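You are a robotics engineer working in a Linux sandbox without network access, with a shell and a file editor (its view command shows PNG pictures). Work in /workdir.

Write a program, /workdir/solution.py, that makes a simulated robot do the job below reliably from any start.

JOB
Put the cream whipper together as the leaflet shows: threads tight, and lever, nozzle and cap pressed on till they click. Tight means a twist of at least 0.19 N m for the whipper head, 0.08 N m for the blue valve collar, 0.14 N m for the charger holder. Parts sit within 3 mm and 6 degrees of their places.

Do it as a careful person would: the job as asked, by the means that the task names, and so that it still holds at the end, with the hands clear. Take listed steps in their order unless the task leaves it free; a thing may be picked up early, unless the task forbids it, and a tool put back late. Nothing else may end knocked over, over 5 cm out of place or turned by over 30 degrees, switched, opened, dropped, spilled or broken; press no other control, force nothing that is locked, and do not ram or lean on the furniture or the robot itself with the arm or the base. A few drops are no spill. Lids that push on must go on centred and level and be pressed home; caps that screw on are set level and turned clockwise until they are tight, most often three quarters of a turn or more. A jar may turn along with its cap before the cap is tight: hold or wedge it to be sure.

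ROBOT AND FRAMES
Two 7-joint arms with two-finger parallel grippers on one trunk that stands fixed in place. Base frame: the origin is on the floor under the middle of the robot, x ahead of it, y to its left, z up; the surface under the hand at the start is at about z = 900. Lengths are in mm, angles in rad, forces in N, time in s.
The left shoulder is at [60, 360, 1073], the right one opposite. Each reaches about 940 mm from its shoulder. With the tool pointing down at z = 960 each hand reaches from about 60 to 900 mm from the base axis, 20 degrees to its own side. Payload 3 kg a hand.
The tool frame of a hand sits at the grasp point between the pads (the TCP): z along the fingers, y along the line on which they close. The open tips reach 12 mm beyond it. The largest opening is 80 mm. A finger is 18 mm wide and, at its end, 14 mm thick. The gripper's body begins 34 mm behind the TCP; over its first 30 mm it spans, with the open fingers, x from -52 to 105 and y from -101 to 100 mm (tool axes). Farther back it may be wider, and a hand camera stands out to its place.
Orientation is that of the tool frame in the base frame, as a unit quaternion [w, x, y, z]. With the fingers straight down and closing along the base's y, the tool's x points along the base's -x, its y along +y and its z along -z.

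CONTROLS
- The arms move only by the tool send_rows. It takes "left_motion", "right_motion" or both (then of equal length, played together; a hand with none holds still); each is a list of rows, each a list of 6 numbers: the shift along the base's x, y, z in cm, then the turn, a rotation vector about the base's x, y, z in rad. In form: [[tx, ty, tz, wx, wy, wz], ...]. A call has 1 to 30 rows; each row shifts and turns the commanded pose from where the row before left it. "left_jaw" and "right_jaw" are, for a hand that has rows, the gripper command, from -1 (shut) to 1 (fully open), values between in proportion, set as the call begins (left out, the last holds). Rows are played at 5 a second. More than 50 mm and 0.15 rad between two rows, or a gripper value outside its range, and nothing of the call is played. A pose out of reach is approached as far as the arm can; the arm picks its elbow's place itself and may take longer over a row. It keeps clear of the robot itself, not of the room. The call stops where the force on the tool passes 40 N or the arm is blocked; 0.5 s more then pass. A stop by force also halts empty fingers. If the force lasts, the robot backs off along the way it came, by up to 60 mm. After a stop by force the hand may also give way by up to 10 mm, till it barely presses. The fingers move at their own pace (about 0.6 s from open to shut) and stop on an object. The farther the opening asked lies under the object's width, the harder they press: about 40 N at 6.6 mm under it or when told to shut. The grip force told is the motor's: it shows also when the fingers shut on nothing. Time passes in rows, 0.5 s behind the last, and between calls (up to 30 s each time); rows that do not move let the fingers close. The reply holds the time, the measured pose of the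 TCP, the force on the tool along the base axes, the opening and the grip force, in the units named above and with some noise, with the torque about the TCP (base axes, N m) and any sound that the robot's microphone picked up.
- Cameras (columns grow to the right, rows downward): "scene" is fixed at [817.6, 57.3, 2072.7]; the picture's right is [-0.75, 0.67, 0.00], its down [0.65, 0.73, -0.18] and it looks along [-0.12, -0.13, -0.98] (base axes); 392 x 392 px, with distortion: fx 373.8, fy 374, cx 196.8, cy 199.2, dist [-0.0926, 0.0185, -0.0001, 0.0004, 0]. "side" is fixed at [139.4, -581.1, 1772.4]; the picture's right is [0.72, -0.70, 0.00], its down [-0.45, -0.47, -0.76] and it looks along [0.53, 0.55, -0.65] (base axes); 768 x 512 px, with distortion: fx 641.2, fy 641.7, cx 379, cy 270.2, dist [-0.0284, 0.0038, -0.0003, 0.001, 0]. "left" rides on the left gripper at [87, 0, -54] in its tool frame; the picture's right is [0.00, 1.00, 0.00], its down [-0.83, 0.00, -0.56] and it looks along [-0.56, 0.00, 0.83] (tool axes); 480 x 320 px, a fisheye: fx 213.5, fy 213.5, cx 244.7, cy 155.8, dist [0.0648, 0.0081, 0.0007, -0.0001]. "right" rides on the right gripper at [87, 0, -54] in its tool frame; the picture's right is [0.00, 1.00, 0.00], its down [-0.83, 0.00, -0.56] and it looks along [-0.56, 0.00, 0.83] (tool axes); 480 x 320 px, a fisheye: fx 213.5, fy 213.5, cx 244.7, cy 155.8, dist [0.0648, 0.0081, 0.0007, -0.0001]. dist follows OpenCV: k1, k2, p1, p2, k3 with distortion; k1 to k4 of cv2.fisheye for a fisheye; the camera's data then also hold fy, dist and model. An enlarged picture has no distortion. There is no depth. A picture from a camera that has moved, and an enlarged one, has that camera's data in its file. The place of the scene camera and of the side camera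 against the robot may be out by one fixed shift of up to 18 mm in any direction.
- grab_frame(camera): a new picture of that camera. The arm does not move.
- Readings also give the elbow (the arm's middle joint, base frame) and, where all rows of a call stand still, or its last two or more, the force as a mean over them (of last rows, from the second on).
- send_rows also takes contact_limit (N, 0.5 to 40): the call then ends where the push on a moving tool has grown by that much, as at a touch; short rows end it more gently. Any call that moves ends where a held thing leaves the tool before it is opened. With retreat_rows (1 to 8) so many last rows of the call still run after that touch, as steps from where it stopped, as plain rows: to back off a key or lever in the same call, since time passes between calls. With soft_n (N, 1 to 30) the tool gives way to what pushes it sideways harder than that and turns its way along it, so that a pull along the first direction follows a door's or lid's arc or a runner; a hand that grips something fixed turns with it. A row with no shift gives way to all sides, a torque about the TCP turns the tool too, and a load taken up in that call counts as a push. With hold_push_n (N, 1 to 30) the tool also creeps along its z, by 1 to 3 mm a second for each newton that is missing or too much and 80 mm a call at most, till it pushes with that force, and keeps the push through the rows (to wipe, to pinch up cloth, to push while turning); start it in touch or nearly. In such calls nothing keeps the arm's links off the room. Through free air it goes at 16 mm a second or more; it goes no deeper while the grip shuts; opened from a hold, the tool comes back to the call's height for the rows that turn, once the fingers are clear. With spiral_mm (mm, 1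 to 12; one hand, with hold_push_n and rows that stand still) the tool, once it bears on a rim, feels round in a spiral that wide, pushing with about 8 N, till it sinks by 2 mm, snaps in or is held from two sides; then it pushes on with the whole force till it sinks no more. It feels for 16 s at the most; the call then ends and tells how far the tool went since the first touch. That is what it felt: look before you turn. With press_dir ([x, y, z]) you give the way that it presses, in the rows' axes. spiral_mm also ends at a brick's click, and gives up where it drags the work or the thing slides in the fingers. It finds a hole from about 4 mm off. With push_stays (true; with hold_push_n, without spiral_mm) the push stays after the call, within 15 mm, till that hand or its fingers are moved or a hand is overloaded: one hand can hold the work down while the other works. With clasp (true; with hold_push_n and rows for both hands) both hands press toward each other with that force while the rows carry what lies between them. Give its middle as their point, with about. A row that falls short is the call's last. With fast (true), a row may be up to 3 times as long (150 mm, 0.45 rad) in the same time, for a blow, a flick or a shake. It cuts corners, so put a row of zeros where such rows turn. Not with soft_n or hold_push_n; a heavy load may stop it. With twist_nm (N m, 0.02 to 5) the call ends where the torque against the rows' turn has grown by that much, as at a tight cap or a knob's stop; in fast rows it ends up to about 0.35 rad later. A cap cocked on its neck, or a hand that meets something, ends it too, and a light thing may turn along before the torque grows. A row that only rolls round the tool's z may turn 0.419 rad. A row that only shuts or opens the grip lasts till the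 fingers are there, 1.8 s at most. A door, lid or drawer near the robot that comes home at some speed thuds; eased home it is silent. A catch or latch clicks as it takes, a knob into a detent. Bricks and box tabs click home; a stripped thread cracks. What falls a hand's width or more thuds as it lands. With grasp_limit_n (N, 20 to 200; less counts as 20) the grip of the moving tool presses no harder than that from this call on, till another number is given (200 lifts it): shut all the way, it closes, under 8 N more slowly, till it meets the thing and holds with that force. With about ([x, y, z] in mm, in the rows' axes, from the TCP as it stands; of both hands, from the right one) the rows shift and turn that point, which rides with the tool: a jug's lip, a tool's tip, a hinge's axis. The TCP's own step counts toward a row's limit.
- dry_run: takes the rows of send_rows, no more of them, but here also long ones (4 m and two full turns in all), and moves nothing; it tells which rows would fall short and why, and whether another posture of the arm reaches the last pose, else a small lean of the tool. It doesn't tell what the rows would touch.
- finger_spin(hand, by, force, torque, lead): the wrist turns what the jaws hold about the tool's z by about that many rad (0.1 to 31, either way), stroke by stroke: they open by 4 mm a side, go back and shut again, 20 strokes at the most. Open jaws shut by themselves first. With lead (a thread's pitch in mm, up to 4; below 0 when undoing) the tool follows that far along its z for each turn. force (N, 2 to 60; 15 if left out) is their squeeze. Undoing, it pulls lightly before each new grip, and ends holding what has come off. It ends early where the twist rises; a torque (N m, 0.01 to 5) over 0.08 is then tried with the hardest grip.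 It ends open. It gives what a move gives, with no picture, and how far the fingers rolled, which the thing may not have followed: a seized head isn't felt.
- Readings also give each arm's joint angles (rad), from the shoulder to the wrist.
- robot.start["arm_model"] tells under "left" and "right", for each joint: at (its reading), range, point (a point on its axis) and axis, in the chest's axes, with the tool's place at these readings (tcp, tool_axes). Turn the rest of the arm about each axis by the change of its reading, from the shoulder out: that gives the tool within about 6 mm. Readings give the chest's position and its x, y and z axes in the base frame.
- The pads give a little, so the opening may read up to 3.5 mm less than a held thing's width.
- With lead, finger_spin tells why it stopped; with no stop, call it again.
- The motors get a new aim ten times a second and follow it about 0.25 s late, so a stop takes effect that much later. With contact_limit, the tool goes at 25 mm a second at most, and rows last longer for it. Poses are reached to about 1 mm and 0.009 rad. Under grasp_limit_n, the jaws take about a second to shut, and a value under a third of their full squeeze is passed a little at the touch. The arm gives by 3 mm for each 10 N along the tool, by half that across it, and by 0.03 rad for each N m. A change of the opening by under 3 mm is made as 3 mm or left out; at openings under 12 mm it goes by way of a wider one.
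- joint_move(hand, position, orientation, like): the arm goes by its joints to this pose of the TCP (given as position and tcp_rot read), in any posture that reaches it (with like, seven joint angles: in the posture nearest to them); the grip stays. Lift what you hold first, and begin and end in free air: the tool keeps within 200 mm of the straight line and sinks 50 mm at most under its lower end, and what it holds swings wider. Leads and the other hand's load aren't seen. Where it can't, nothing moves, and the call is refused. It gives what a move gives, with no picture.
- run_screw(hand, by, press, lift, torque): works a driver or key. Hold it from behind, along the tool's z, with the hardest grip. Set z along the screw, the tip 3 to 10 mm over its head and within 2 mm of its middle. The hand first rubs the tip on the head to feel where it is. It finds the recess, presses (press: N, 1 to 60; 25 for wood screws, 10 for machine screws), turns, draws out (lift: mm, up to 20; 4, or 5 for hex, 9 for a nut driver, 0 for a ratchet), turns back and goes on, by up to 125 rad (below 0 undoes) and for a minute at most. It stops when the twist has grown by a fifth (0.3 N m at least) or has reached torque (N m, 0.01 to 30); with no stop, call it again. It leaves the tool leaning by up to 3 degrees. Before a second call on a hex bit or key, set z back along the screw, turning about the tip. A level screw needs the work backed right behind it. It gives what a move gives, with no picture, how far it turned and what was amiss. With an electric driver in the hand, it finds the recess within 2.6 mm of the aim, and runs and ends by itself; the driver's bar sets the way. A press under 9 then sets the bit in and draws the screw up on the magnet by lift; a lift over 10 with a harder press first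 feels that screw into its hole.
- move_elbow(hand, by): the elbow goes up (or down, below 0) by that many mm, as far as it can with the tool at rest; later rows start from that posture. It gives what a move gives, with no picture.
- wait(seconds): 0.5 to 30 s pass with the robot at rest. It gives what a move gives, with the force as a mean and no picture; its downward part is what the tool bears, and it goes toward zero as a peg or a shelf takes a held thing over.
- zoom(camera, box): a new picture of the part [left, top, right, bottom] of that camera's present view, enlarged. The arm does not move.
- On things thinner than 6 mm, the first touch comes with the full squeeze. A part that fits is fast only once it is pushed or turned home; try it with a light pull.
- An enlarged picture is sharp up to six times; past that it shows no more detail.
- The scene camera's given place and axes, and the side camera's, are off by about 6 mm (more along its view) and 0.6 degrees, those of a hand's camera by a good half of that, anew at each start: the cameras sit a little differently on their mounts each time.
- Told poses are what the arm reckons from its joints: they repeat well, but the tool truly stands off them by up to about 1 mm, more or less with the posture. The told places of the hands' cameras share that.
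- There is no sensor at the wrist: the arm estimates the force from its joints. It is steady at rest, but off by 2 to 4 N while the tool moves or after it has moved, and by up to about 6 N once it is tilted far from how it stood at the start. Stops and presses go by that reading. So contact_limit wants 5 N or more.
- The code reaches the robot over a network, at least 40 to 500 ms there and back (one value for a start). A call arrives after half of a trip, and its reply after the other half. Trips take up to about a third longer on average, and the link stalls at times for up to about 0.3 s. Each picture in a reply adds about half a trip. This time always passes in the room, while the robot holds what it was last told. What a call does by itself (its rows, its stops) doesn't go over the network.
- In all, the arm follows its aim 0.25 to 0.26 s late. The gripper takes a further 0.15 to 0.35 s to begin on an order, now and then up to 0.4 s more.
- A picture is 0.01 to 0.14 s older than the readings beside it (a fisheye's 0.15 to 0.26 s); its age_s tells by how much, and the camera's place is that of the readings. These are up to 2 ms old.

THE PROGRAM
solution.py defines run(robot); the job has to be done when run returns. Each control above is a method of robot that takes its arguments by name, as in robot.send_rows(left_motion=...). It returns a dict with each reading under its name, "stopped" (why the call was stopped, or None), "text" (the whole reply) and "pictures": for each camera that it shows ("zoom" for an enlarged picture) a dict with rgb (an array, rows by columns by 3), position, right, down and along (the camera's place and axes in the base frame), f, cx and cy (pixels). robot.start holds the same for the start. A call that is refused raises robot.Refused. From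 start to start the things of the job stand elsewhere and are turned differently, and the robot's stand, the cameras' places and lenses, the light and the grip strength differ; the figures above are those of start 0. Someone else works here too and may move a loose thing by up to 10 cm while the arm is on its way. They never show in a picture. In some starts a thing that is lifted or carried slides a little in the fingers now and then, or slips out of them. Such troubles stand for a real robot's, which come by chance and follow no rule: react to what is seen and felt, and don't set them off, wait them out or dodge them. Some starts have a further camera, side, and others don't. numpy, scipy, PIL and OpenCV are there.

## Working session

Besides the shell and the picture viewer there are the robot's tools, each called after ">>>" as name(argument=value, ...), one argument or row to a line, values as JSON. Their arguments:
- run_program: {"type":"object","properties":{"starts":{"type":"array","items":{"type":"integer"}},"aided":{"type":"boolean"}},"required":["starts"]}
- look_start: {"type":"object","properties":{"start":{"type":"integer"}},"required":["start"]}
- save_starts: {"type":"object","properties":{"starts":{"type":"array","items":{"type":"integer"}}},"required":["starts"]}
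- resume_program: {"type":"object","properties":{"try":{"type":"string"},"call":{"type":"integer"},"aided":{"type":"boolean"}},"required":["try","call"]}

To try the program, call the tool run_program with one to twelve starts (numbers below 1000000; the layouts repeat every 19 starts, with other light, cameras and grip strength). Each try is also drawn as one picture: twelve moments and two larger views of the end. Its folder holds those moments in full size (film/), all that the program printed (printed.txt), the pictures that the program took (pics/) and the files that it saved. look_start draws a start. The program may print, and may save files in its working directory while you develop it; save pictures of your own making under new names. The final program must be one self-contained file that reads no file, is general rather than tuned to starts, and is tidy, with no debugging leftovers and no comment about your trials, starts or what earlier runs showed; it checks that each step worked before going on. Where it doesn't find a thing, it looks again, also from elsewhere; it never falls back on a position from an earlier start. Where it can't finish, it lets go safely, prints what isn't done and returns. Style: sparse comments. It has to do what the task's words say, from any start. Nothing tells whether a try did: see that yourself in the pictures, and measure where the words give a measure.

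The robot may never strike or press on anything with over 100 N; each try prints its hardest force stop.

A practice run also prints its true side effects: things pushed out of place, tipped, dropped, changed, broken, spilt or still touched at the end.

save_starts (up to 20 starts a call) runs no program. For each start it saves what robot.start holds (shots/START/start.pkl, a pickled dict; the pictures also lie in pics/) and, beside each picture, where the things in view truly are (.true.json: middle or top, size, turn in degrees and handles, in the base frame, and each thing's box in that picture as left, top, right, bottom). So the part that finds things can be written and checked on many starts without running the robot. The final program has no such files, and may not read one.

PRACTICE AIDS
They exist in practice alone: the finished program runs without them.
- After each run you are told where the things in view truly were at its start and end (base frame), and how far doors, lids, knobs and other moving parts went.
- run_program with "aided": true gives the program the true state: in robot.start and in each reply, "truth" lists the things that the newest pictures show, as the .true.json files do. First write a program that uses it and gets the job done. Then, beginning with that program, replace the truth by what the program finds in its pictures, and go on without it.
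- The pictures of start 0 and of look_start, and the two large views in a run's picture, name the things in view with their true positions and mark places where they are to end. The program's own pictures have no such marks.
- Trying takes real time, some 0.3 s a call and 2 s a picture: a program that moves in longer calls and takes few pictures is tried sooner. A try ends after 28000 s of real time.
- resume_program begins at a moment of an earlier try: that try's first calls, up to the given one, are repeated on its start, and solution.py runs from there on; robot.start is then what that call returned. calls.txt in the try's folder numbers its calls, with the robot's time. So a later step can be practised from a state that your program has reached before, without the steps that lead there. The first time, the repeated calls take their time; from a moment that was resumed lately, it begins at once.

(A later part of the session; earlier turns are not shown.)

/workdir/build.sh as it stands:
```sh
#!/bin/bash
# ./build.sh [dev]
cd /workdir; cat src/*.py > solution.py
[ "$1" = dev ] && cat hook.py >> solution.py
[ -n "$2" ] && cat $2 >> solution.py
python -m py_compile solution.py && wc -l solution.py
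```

```bash
cd /workdir && sed -n 290,545p src/d_job.py
```

```text
        self.close_on(name, body.pose, min(options, key=lambda pose: norm(step_between(tool, pose)[3:])))
        arm.go(shift(z=25) @ arm.pose, pace=12)

    def close_on(self, name, pose, tool):
        arm = self.worker
        arm.go(tool @ shift(z=-28))
        arm.go(tool @ shift(z=-6), pace=5, contact_limit=9)
        arm.go(tool, pace=3, contact_limit=8)
        if norm(arm.pose[:3, 3] - tool[:3, 3]) > 4:
            raise Setback('the fingers met something on the way to it')
        arm.grip(27 if name == 'gasket' else 0, grasp_limit_n=200)
        if not arm.holds(name):
            raise Setback('the fingers did not get it')
        held = inverse(moved_to(tool, arm.pose[:3, 3])) @ pose
        arm.load, arm.held, arm.clicked = name, shift(y=-apply(held, PARTS[name].pinch)[1]) @ held, False
        self.taken_from = pose
        del self.loose[name]

    def better_place(self, name):
        """A free place to lay the held part down, turned so that the hand can grip it as needed."""
        arm, obstacles = self.worker, np.r_[self.clutter(), self.station()]
        grid = block(*(np.arange(70 - half, half - 69, 30) for half in self.board.half), [0])
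        spots = sorted(apply(self.board.pose, grid),
                       key=lambda spot: norm(spot - arm.shoulder) / 5 - min(norm(obstacles - spot).min(), 140))
        slants = sorted(SLANTS, key=lambda slant: abs(tilt(turn(y=slant) @ arm.held) - 90))
        for slant, spot, yaw in product(slants[:5], spots[:30], range(0, 360, 30)):
            pose = pointing_down(spot, -yaw * arm.side) @ turn(y=slant) @ arm.held
            pose = shift(z=BOARD - bounds(SHAPES[name], pose)[0][2]) @ pose
            tool = pose @ inverse(arm.held)
            if self.room(arm, name, tool, obstacles) > 5 and all(
                    clearance(passed, hand_boxes(40), obstacles) > 5 for passed in way_down(arm, tool)):
                options = self.possible_grasps(arm, name, pose, obstacles)
                if options and lean(inverse(options[0][1]) @ pose) < max(MOST_SKEW, tilt(pose) - 36):
                    return pose
        raise Setback('there is no room to turn it round')

    def set_down(self, name, pose):
        """Sets the part down at the pose if it is in the hand, and lifts the open hand clear."""
        arm = self.worker
        if arm.load:
            tool = pose @ inverse(arm.held)
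            arm.travel(shift(z=25) @ tool, self.ceiling)
            arm.go(shift(z=-2) @ tool, pace=3, contact_limit=7)
        arm.release(max(arm.reading('opening'), PARTS[name].width + 12))
        arm.go(shift(z=25) @ arm.pose, pace=12)

    # Fitting.

    def placement(self, name, held):
        """The tool's pose, from the seat, at which the held part is home and the hand has most room."""
        arm, seat, part = self.worker, self.seat(name), PARTS[name]
        station, boxes = self.station(), hand_boxes(part.width + 7)
        options = []
        for spin in [0] if name == 'lever' else range(0, 360, 15):
            tool = shift(z=part.entered) @ seat @ turn(z=spin) @ inverse(held)
            righted = pointing_down(tool[:3, 3], hand_yaw(tool)) if name in THREADS else tool
            room = min(clearance(pose, boxes, station) for pose in (tool, righted))
            if room > -1 and arm.reaches(arm.over(tool, self.ceiling)):
                inward = -tool[:2, 2] @ unit(tool[:2, 3] - arm.shoulder[:2])
                options.append((abs(hand_yaw(tool)) / 30 - min(room, 8) + 6 * inward, spin))
        if not options:
            raise Setback('the hand has no room to set it on')
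        return turn(z=min(options)[1]) @ inverse(held)

    def bring(self, name):
        """Carries the part over its seat and looks at both; returns the tool's pose for setting it on."""
        arm, here = self.worker, self.whipper.pose[:3, 3]
        if not self.workable(here, name):
            arm.go(arm.raised(arm.pose, self.ceiling), pace=30)
            spots = sorted(self.spots(), key=lambda spot: norm(spot - here))
            self.slide_bottle(next((spot for spot in spots if self.workable(spot, name)), here))
        for _ in range(3):
            placement = self.placement(name, arm.held)
            arm.travel(arm.over(self.seat(name) @ placement, self.ceiling), self.ceiling)
            view = arm.look(cloud(SHAPES[name], arm.pose @ shift(z=8) @ arm.held), 18)
            held, _ = pose_in_hand(view, name, arm.held, [self.whipper])
            if held is arm.held:
                break
            arm.held = held
        load = Body(SHAPES[name], view.tool @ arm.held)
        points = cloud(self.whipper.pieces, self.whipper.pose)
        slack = (1, 1, 0, 0, 0, 0.3) if self.whipper.quality > FAIR else (2, 2, 0, 0, 0, 1)
        view = arm.look(points[points[:, 2] > BOARD + 105])
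        body = fit([view], Body(self.whipper.pieces, self.whipper.pose, slack), [load])
        if body.quality > FAIR:
            self.whipper.pose = body.pose
        return self.seat(name) @ placement

    def lower(self, name, home):
        """Lowers the part until it bears, feeling for the way in if it is on a rim; whether it got in."""
        arm, part = self.worker, PARTS[name]

        def entered():
            return arm.foot[2] - self.seat(name)[2, 3] < part.entered

        def touch(target, force):
            return arm.go(at_height(target, home[2, 3] - 8), pace=2, contact_limit=force)

        above = shift(z=part.entered + 10) @ home
        bears = arm.pose[2, 3] > above[2, 3] and arm.go(above, pace=4, contact_limit=8) or touch(home, 7)
        if bears and not entered():
            bears = touch(arm.pose, 10)
        if bears and not entered():
            arm.play([STILL] * 3, hold_push_n=10, spiral_mm=3, press_dir=[0, 0, -1])
        return bears and entered()

    def screw(self, name):
        """Runs the part down in a light grip, then turns on in a firm one; returns the twist felt."""
        arm, part, thread = self.worker, PARTS[name], THREADS[name]
        centre = apply(self.seat(name), part.pinch) + (part.rest + 5) * UP
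        middle, sweep = (0, 84) if name == 'head' else (arm.easy_yaw(centre) + 20 * arm.side, 220)
        loose = part.width + 7
        arm.release(loose)
        arm.go(pointing_down(centre, hand_yaw(arm.pose)), pace=5)
        start = pointing_down(centre, middle + sweep / 2)
        arm.roll(arm.roll_of(start) - arm.roll_of(arm.pose), loose)
        for _ in range(int(np.ceil((thread.turns + 0.25) * 360 / sweep))):
            arm.roll(-sweep, part.width - 3, thread.pitch)
            arm.roll(sweep, loose, thread.pitch)
        twists = []
        while len(twists) < 2 or len(twists) < 5 and max(twists) < thread.tight + 0.06:
            arm.roll(-16, 0, grasp_limit_n=TIGHTENING_GRIP)
            gripping = arm.reading('ft_torque')[2]
            arm.grip(loose)
            twists.append(gripping - arm.reading('ft_torque')[2])
        return max(twists)

    def probe(self, name):
        """Touches the top of the released part; returns how far it stands above its place."""
        arm, part = self.worker, PARTS[name]
        top = bounds(SHAPES[name])[1][2]
        tool = self.seat(name) @ self.placement(name, inverse(pointing_down((part.pinch[0], 0, top + 12))))
        arm.go(shift(z=max(tool[2, 3] + 18 - arm.pose[2, 3], 20)) @ arm.pose, pace=15)
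        arm.travel(shift(z=18) @ tool, self.ceiling)
        arm.grip(22 if name == 'gasket' else 0)
        arm.go(shift(z=-8) @ tool, pace=2, contact_limit=7)
        if name in PUSH_FITS and not arm.clicked and abs(arm.pose[2, 3] - tool[2, 3]) < part.entered:
            arm.press(30, 9)
        excess = arm.pose[2, 3] - tool[2, 3]
        arm.go(shift(z=20) @ arm.pose, pace=10)
        return excess

    def fasten(self, name):
        arm, part = self.worker, PARTS[name]
        note = 'clicked on' if name in PUSH_FITS else 'in place'
        if name in THREADS:
            felt = self.screw(name)
            if felt < THREADS[name].tight:
                raise Setback(f'the twist is only {felt:.2f} N m')
            note = f'tight at {felt:.2f} N m'
        elif name in PUSH_FITS and arm.load:
            arm.press(24, part.rest + 5)
        arm.release(part.width + (7 if name == 'lever' else 12))
        excess = self.probe(name)
        if abs(excess) > 2.5:
            raise Setback(f'its top is {excess:+.0f} mm from its place')
        if name in PUSH_FITS and not arm.clicked:
            raise Setback('it did not click')
        print(f'{name}: {note} ({excess:+.1f} mm)')

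    def attempt(self, name):
        offset = inverse(self.seat(name)) @ self.loose[name].pose
        askew = tilt(offset) > 6 or name == 'lever' and abs(bearing(offset[:3, 0])) > 4
        if askew or norm(offset[:3, 3]) > PARTS[name].rest + 3:
            self.pick(name)
            if lean(self.worker.held) > MOST_SKEW + 4:
                self.taken_from = self.better_place(name)
                raise Setback('it has to be gripped from another side')
            if not any(self.lower(name, self.bring(name)) for _ in range(3)):
                raise Setback('it does not go onto its seat')
        else:
            del self.loose[name]
            self.worker.travel(self.worker.over(pointing_down(self.seat(name)[:3, 3]), self.ceiling), self.ceiling)
        self.fasten(name)

    def face_lever_away(self):
        """Turns the whole whipper until the lever's pin points away from the holding hand."""
        arm = self.worker
        remaining = (bearing(self.whipper.pose[:3, 0]) - 180) % 360
        if abs(wrap(remaining)) > 20:
            tool = pointing_down(apply(self.seat('head'), (0, 0, 26)), 45)
            arm.travel(tool, self.ceiling, jaw=72)
            self.holder.grip(64)
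            strokes = int(remaining / 90) + 1
            for _ in range(strokes):
                arm.roll(-remaining / strokes, 54)
                arm.roll(remaining / strokes, 68)
            self.holder.grip(0)
            self.read_head()

    def read_head(self):
        """Finds out which way the head has come to face."""
        views = self.views_from_above(self.worker, self.whipper)
        self.whipper = best_turn(views, 'head', self.whipper.pieces, self.whipper.pose, (1.5, 1.5, 0, 0, 0))
        self.inspect(self.worker, views)

    def add(self, name):
        """Fits one part, trying again after setbacks, and then also with the hand turned."""
        near = None
        self.worker.clicked = False
        for yaw in (0, 0, 45, -45, 0, 90, -90, 0, 45, -45):
            self.favoured_yaw = yaw
            try:
                if name not in self.loose and not self.find(name, near):
                    break
                self.attempt(name)
                return
            except (Setback, self.robot.Refused) as trouble:
                print(f'{name}: {trouble}')
                with suppress(Setback, self.robot.Refused):
                    if self.worker is self.holder:
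                        self.let_go()
                    else:
                        self.set_down(name, self.taken_from)
                near = self.loose.pop(name, self.worker).pose[:3, 3]
        raise Setback(f'the {name} could not be found or fitted')

    def assemble(self):
        self.survey(list(AREAS))
        if 'bottle' not in self.loose:
            raise Setback('the bottle is nowhere to be seen')
        self.whipper = self.loose.pop('bottle')
        self.cups = [Body(CUPS[name], self.loose[name].pose) for name in CUPS if name in self.loose]
        for name, part in PARTS.items():
            self.add(name)
            self.done.append(name)
            self.whipper.pieces = self.whipper.pieces + placed(SHAPES[name], shift(*part.seat))
            if name == 'head':
                self.read_head()
                self.face_lever_away()
            else:
                self.inspect(self.worker)

    def stand_clear(self):
        with suppress(Setback, self.robot.Refused):
            if self.worker.load:
                self.set_down(self.worker.load, self.taken_from)
            if self.worker is not self.holder:
                self.withdraw(self.worker)
        with suppress(Setback, self.robot.Refused):
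            self.let_go()


def run(robot):
    job = Job(robot)
    try:
        job.assemble()
    except (Setback, robot.Refused) as trouble:
        print(f'Stopped: {trouble}.')
    job.stand_clear()
    missing = [name for name in PARTS if name not in job.done]
    print(f'Not fitted: {", ".join(missing)}.' if missing else 'The whipper is assembled.')
```

```bash
cd /workdir && cat hook.py tmp/stage2.py sum.sh lg.sh ed.py; ls runs | tail -30
```

```text
# ---------------- dev hook
import pickle, sys, traceback, time
np.set_printoptions(precision=1, suppress=True, linewidth=200)
LOG = open('log.txt', 'w'); PICS = []; S = dict(truth=None, clock=0, job=None)
def say(*a): print('%6.1f' % S['clock'], *a, file=LOG, flush=True)
_print = print
def print(*a, **k):
    _print(*a, **k)
    if 'file' not in k: say('PRINT', *a)
def T(n):
    return next((t for t in S['truth'] or [] if t['name'].endswith(n)), None)
def err(n, pose):
    t = T(n)
    if t is None: return 'at %s y%.0f t%.0f' % (pose[:3, 3], bearing(pose[:3, 0]), tilt(pose))
    lo, hi = bounds(SHAPES[n], pose); c = apply(pose, np.mean(bounds(SHAPES[n]), 0))
    s = 'err %s' % np.r_[c[:2] - t['centre'][:2], lo[2] - t['foot_top_z'][0]]
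    if n in KEYED: s += ' dyaw %.1f' % wrap(bearing(pose[:3, 0]) - t['yaw'] - 90)
    if t['tilt'] > 1 or tilt(pose) > 1.5: s += ' tilt %.0f/true %.0f' % (tilt(pose), t['tilt'])
    return s
def tru(n):
    t = T(n)
    return '' if t is None else '| %s %d,%d,%d y%d t%d' % (n, *t['centre'][:2], t['foot_top_z'][0], t['yaw'] + 90, t['tilt'])
class Proxy:
    def __init__(s, r): s.r = r; s.start = r.start; s.Refused = r.Refused; S['truth'] = r.start.get('truth')
    def __getattr__(s, k):
        def call(**a):
            r = getattr(s.r, k)(**a); S['clock'] = r.get('clock', S['clock'])
            if r.get('truth'): S['truth'] = list({t['name']: t for t in (S['truth'] or []) + r['truth']}.values())
            st = [f.name for f in traceback.extract_stack() if f.name in vars(Job) or f.name in vars(Arm)]
            if k == 'zoom':
                arm = S['job'].arms[a['camera'] == 'right']; p = dict(r['pictures']['zoom']); p['rgb'] = cv2.imencode('.png', p['rgb'])[1]
                w = S['job'].whipper
                PICS.append(dict(tag=st, n=cur(), hand=arm.name, pic=p, p=arm.reading('position'), o=arm.reading('opening'), box=a['box'], truth=S['truth'], clock=S['clock'],
                                 error=arm.camera.error, weight=arm.camera.weight, held=arm.held, whipper=w and w.pose, done=list(S['job'].done), loose={n: b.pose for n, b in S['job'].loose.items()}))
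            elif k == 'send_rows':
                h = 'left' if 'left_motion' in a else 'right'
                ex = [l[:190] for l in r['text'].split('\n') if not l.startswith(('clock', 'left_', 'right_', 'chest', 'left joints', 'right joints', 'stops so far')) and 'as much as was asked' not in l]
                if ex or 'press' in st or (r['stopped'] and 'probe' not in st):
                    say('   ', '/'.join(st[-3:-1]), np.array(r[h + '_position']), 'F', np.array(r[h + '_force']), 'o', r[h + '_opening'], r[h + '_finger_force'], tru(cur()), *ex)
            return r
        return call
def cur(): return next((n for n in PARTS if n not in S['job'].done), 'cap')
def after(cls, name, f):
    g = getattr(cls, name)
    def wrapped(s, *a, **k):
        r = g(s, *a, **k); f(s, r, *a, **k); return r
    setattr(cls, name, wrapped)
def werr(j): return err('head', j.seat('head')) if 'head' in j.done else err('bottle', j.whipper.pose)
after(Job, '__init__', lambda j, r, *a: S.update(job=j))
SEEN = {}
def _scan(j, r, arm, spot, names, *a, **k):
    say('scan', arm.name, np.array(spot[:2]))
    for n, b in j.loose.items():
        if SEEN.get(n) is not b: SEEN[n] = b; say('  found', n, 'q%.2f' % b.quality, err(n, b.pose))
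after(Job, 'scan', _scan)
after(Job, 'inspect', lambda j, r, arm, *a: say('inspect', arm.name, 'q%.2f' % j.whipper.quality, werr(j), 'cam', arm.camera.error * np.repeat([1, 57.3], 3)))
after(Job, 'read_head', lambda j, r: say('read_head q%.2f' % j.whipper.quality, werr(j), tru('head')))
after(Job, 'on_seat', lambda j, r, n, v: say('on_seat', n, 'q%.2f' % r.quality, err(n, r.pose)))
after(Job, 'plan_pick', lambda j, r, n: say('PLAN', n, j.worker.name, 'yaw %.0f lean %.0f' % (hand_yaw(r), lean(r)), 'bottle', j.whipper.pose[:2, 3], tru('bottle')))
after(Job, 'close_on', lambda j, r, n, p, t: (0, say('gripped', n, 'q%.2f' % S['q'], 'skew %.0f' % lean(j.worker.held), err(n, j.worker.pose @ j.worker.held), 'o', j.worker.reading('opening'), j.worker.reading('finger_force'))))
after(Job, 'bring', lambda j, r, n: say('hover', n, 'yaw %.0f lean %.0f' % (hand_yaw(r), lean(r)), 'q%.2f' % S['q'], 'whipper', werr(j), 'held q%.2f' % S['hq'], j.worker.held[:3, 3], err(n, j.worker.pose @ j.worker.held)))
after(Job, 'lower', lambda j, r, n, home: say('lower', n, r, 'off', j.worker.pose[:3, 3] - home[:3, 3], tru(n)))
after(Job, 'probe', lambda j, r, n: say('probe', n, '%.1f' % r, tru(n), tru('bottle')))
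_grip = Arm.grip
def grip(s, *a, **k):
    t = s.reading('ft_torque')[2]; f = s.reading('finger_force'); _grip(s, *a, **k)
    if sys._getframe(1).f_code.co_name in ('screw', 'tighten'): say('   twist %.2f F %.0f' % (t - s.reading('ft_torque')[2], f), tru(cur()), tru('bottle'))
Arm.grip = grip
_put = Job.set_down
def set_down(j, n, p): say('trouble', j.worker.pose[:3, 3], tru(n)); _put(j, n, p); say('cleared', tru(n))
Job.set_down = set_down
_hold = Job.take_hold
def take_hold(j, arm):
    t = S['clock']
    try: _hold(j, arm)
    finally:
        if S['clock'] > t: say('hold', arm.name, 'q%.2f' % S['q'], arm.pose[:3, 3], tru('bottle'))
Job.take_hold = take_hold
_fit, _pih = fit, pose_in_hand
def fit(*a, **k): b = _fit(*a, **k); S['q'] = b.quality; return b
def pose_in_hand(v, n, held, *a):
    r = _pih(v, n, held, *a); S['hq'] = r[1]
    if r[0] is not held: say('   SLID', held[:3, 3], '->', r[0][:3, 3], 'q%.2f' % r[1], err(n, v.tool @ r[0]))
    return r
_run = run
def run(robot):
    try: _run(Proxy(robot))
    except BaseException: say(traceback.format_exc()); _print(traceback.format_exc()[-300:])
    say('END', *[tru(n) for n in SHAPES]); pickle.dump(PICS, open('log.pkl', 'wb'))
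# practice only: the hand lays some parts on their sides, or lets go of them just over the seat, once
STAGE = {}
_asm = Job.assemble
def assemble(j):
    k = int(j.robot.start['left_position'][0] * 10); S['rng'] = rng = np.random.default_rng(k)
    if k % 4 or 'MOCKALL' in __import__('os').environ:
        STAGE.update({n: 'seat' for n in rng.choice(list(PARTS), 2, replace=False)})
        STAGE.update({n: 'lay' for n in rng.choice(['valve', 'collar', 'charger', 'holder', 'nozzle', 'cap'], 6 if 'MOCKALL' in __import__('os').environ else 3, replace=False)})
    say('STAGE', {str(n): v for n, v in STAGE.items()}); _asm(j)
Job.assemble = assemble
_bring = Job.bring
def bring(j, name):
    how, arm, rng = STAGE.pop(name, None), j.worker, S['rng']
    if how == 'lay':
        obstacles = np.r_[j.clutter(), j.station()]
        for i in range(2000):
            spot = (j.taken_from[:3, 3] + j.whipper.pose[:3, 3]) / 2 + np.r_[rng.normal(0, 80, 2), 0]; yaw = rng.uniform(-180, 180)
            tool = arm.over(pointing_down(spot, yaw) @ turn(y=56 if name == 'cap' else 45), BOARD + 2)
            if j.board.margin(spot) > 60 and norm(obstacles - spot).min() > 50 and j.room(arm, name, shift(z=2) @ tool, obstacles) > 12 and all(clearance(p, hand_boxes(40), obstacles) > 12 for p in way_down(arm, tool)): break
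        arm.travel(shift(z=25) @ tool, j.ceiling); arm.go(tool, pace=4, contact_limit=8)
        arm.release(PARTS[name].width + 12); arm.go(arm.pose @ shift(z=-40), pace=8)
        raise Setback('STAGED lay, yaw %.0f' % yaw)
    home = _bring(j, name)
    if how == 'seat':
        arm.go(shift(*rng.normal(0, .7, 2), PARTS[name].entered + 12) @ home, pace=4, contact_limit=8); arm.release(PARTS[name].width + 8)
        raise Setback('STAGED seat')
    return home
Job.bring = bring
#!/bin/bash
# summary of hook logs: ./sum.sh 013
for f in runs/$1_*/log.txt; do echo -n "${f:14:-8}: "; awk '/ lower [a-z]* (True|False)/{s=$0; sub(/.*off \[ */,"",s); sub(/\].*/,"",s); split(s,a," +"); printf "%s%s %s; ", substr($3,1,3), ($4=="True"?"":"!"), a[3]} /heard: snap/{s=$0; sub(/.*F \[ */,"",s); sub(/\].*/,"",s); split(s,a," +"); printf "(snap %s) ", a[3]} /went since/{printf "(spiral) "} /SLID/{printf "(SLID) "} /passed its limit/{printf "(FORCE) "} /out of reach/{printf "(REACH) "}' $f; echo; done
#!/bin/bash
sed -e 's/stopped in row \([0-9]*\) ([a-z]* hand): /S\1:/' -e 's/the torque grew by the amount asked/TORQUE/' -e 's/it sank and bears again, or is held from two sides/SANK/' -e 's/the [a-z]* tool went since the first touch:/went/' -e 's/, /,/g' -e 's/\.0\b//g' "$@"
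def sub(f,a,b,n=1):
    f={'g':'src/a_geom.py','v':'src/b_vision.py','a':'src/c_arm.py','j':'src/d_job.py','h':'hook.py','m':'mock.py'}.get(f,f); f='/workdir/'+f
    s=open(f).read(); assert s.count(a)>=1,(f,a); assert n==0 or s.count(a)==1,('many',a); open(f,'w').write(s.replace(a,b))
011_start15
011_start16
011_start2
011_start3
011_start6
011_start7
011_start9
012_start0
012_start11
012_start15
012_start2
012_start20
012_start22
012_start6
012_start7
013_start19
013_start20
013_start21
013_start23
013_start25
013_start27
013_start29
013_start37
014_start38
014_start39
014_start42
014_start46
014_start48
014_start56
015_start0
```

```bash
cd /workdir && ./build.sh dev tmp/stage2.py
```

```text
1424 solution.py
```

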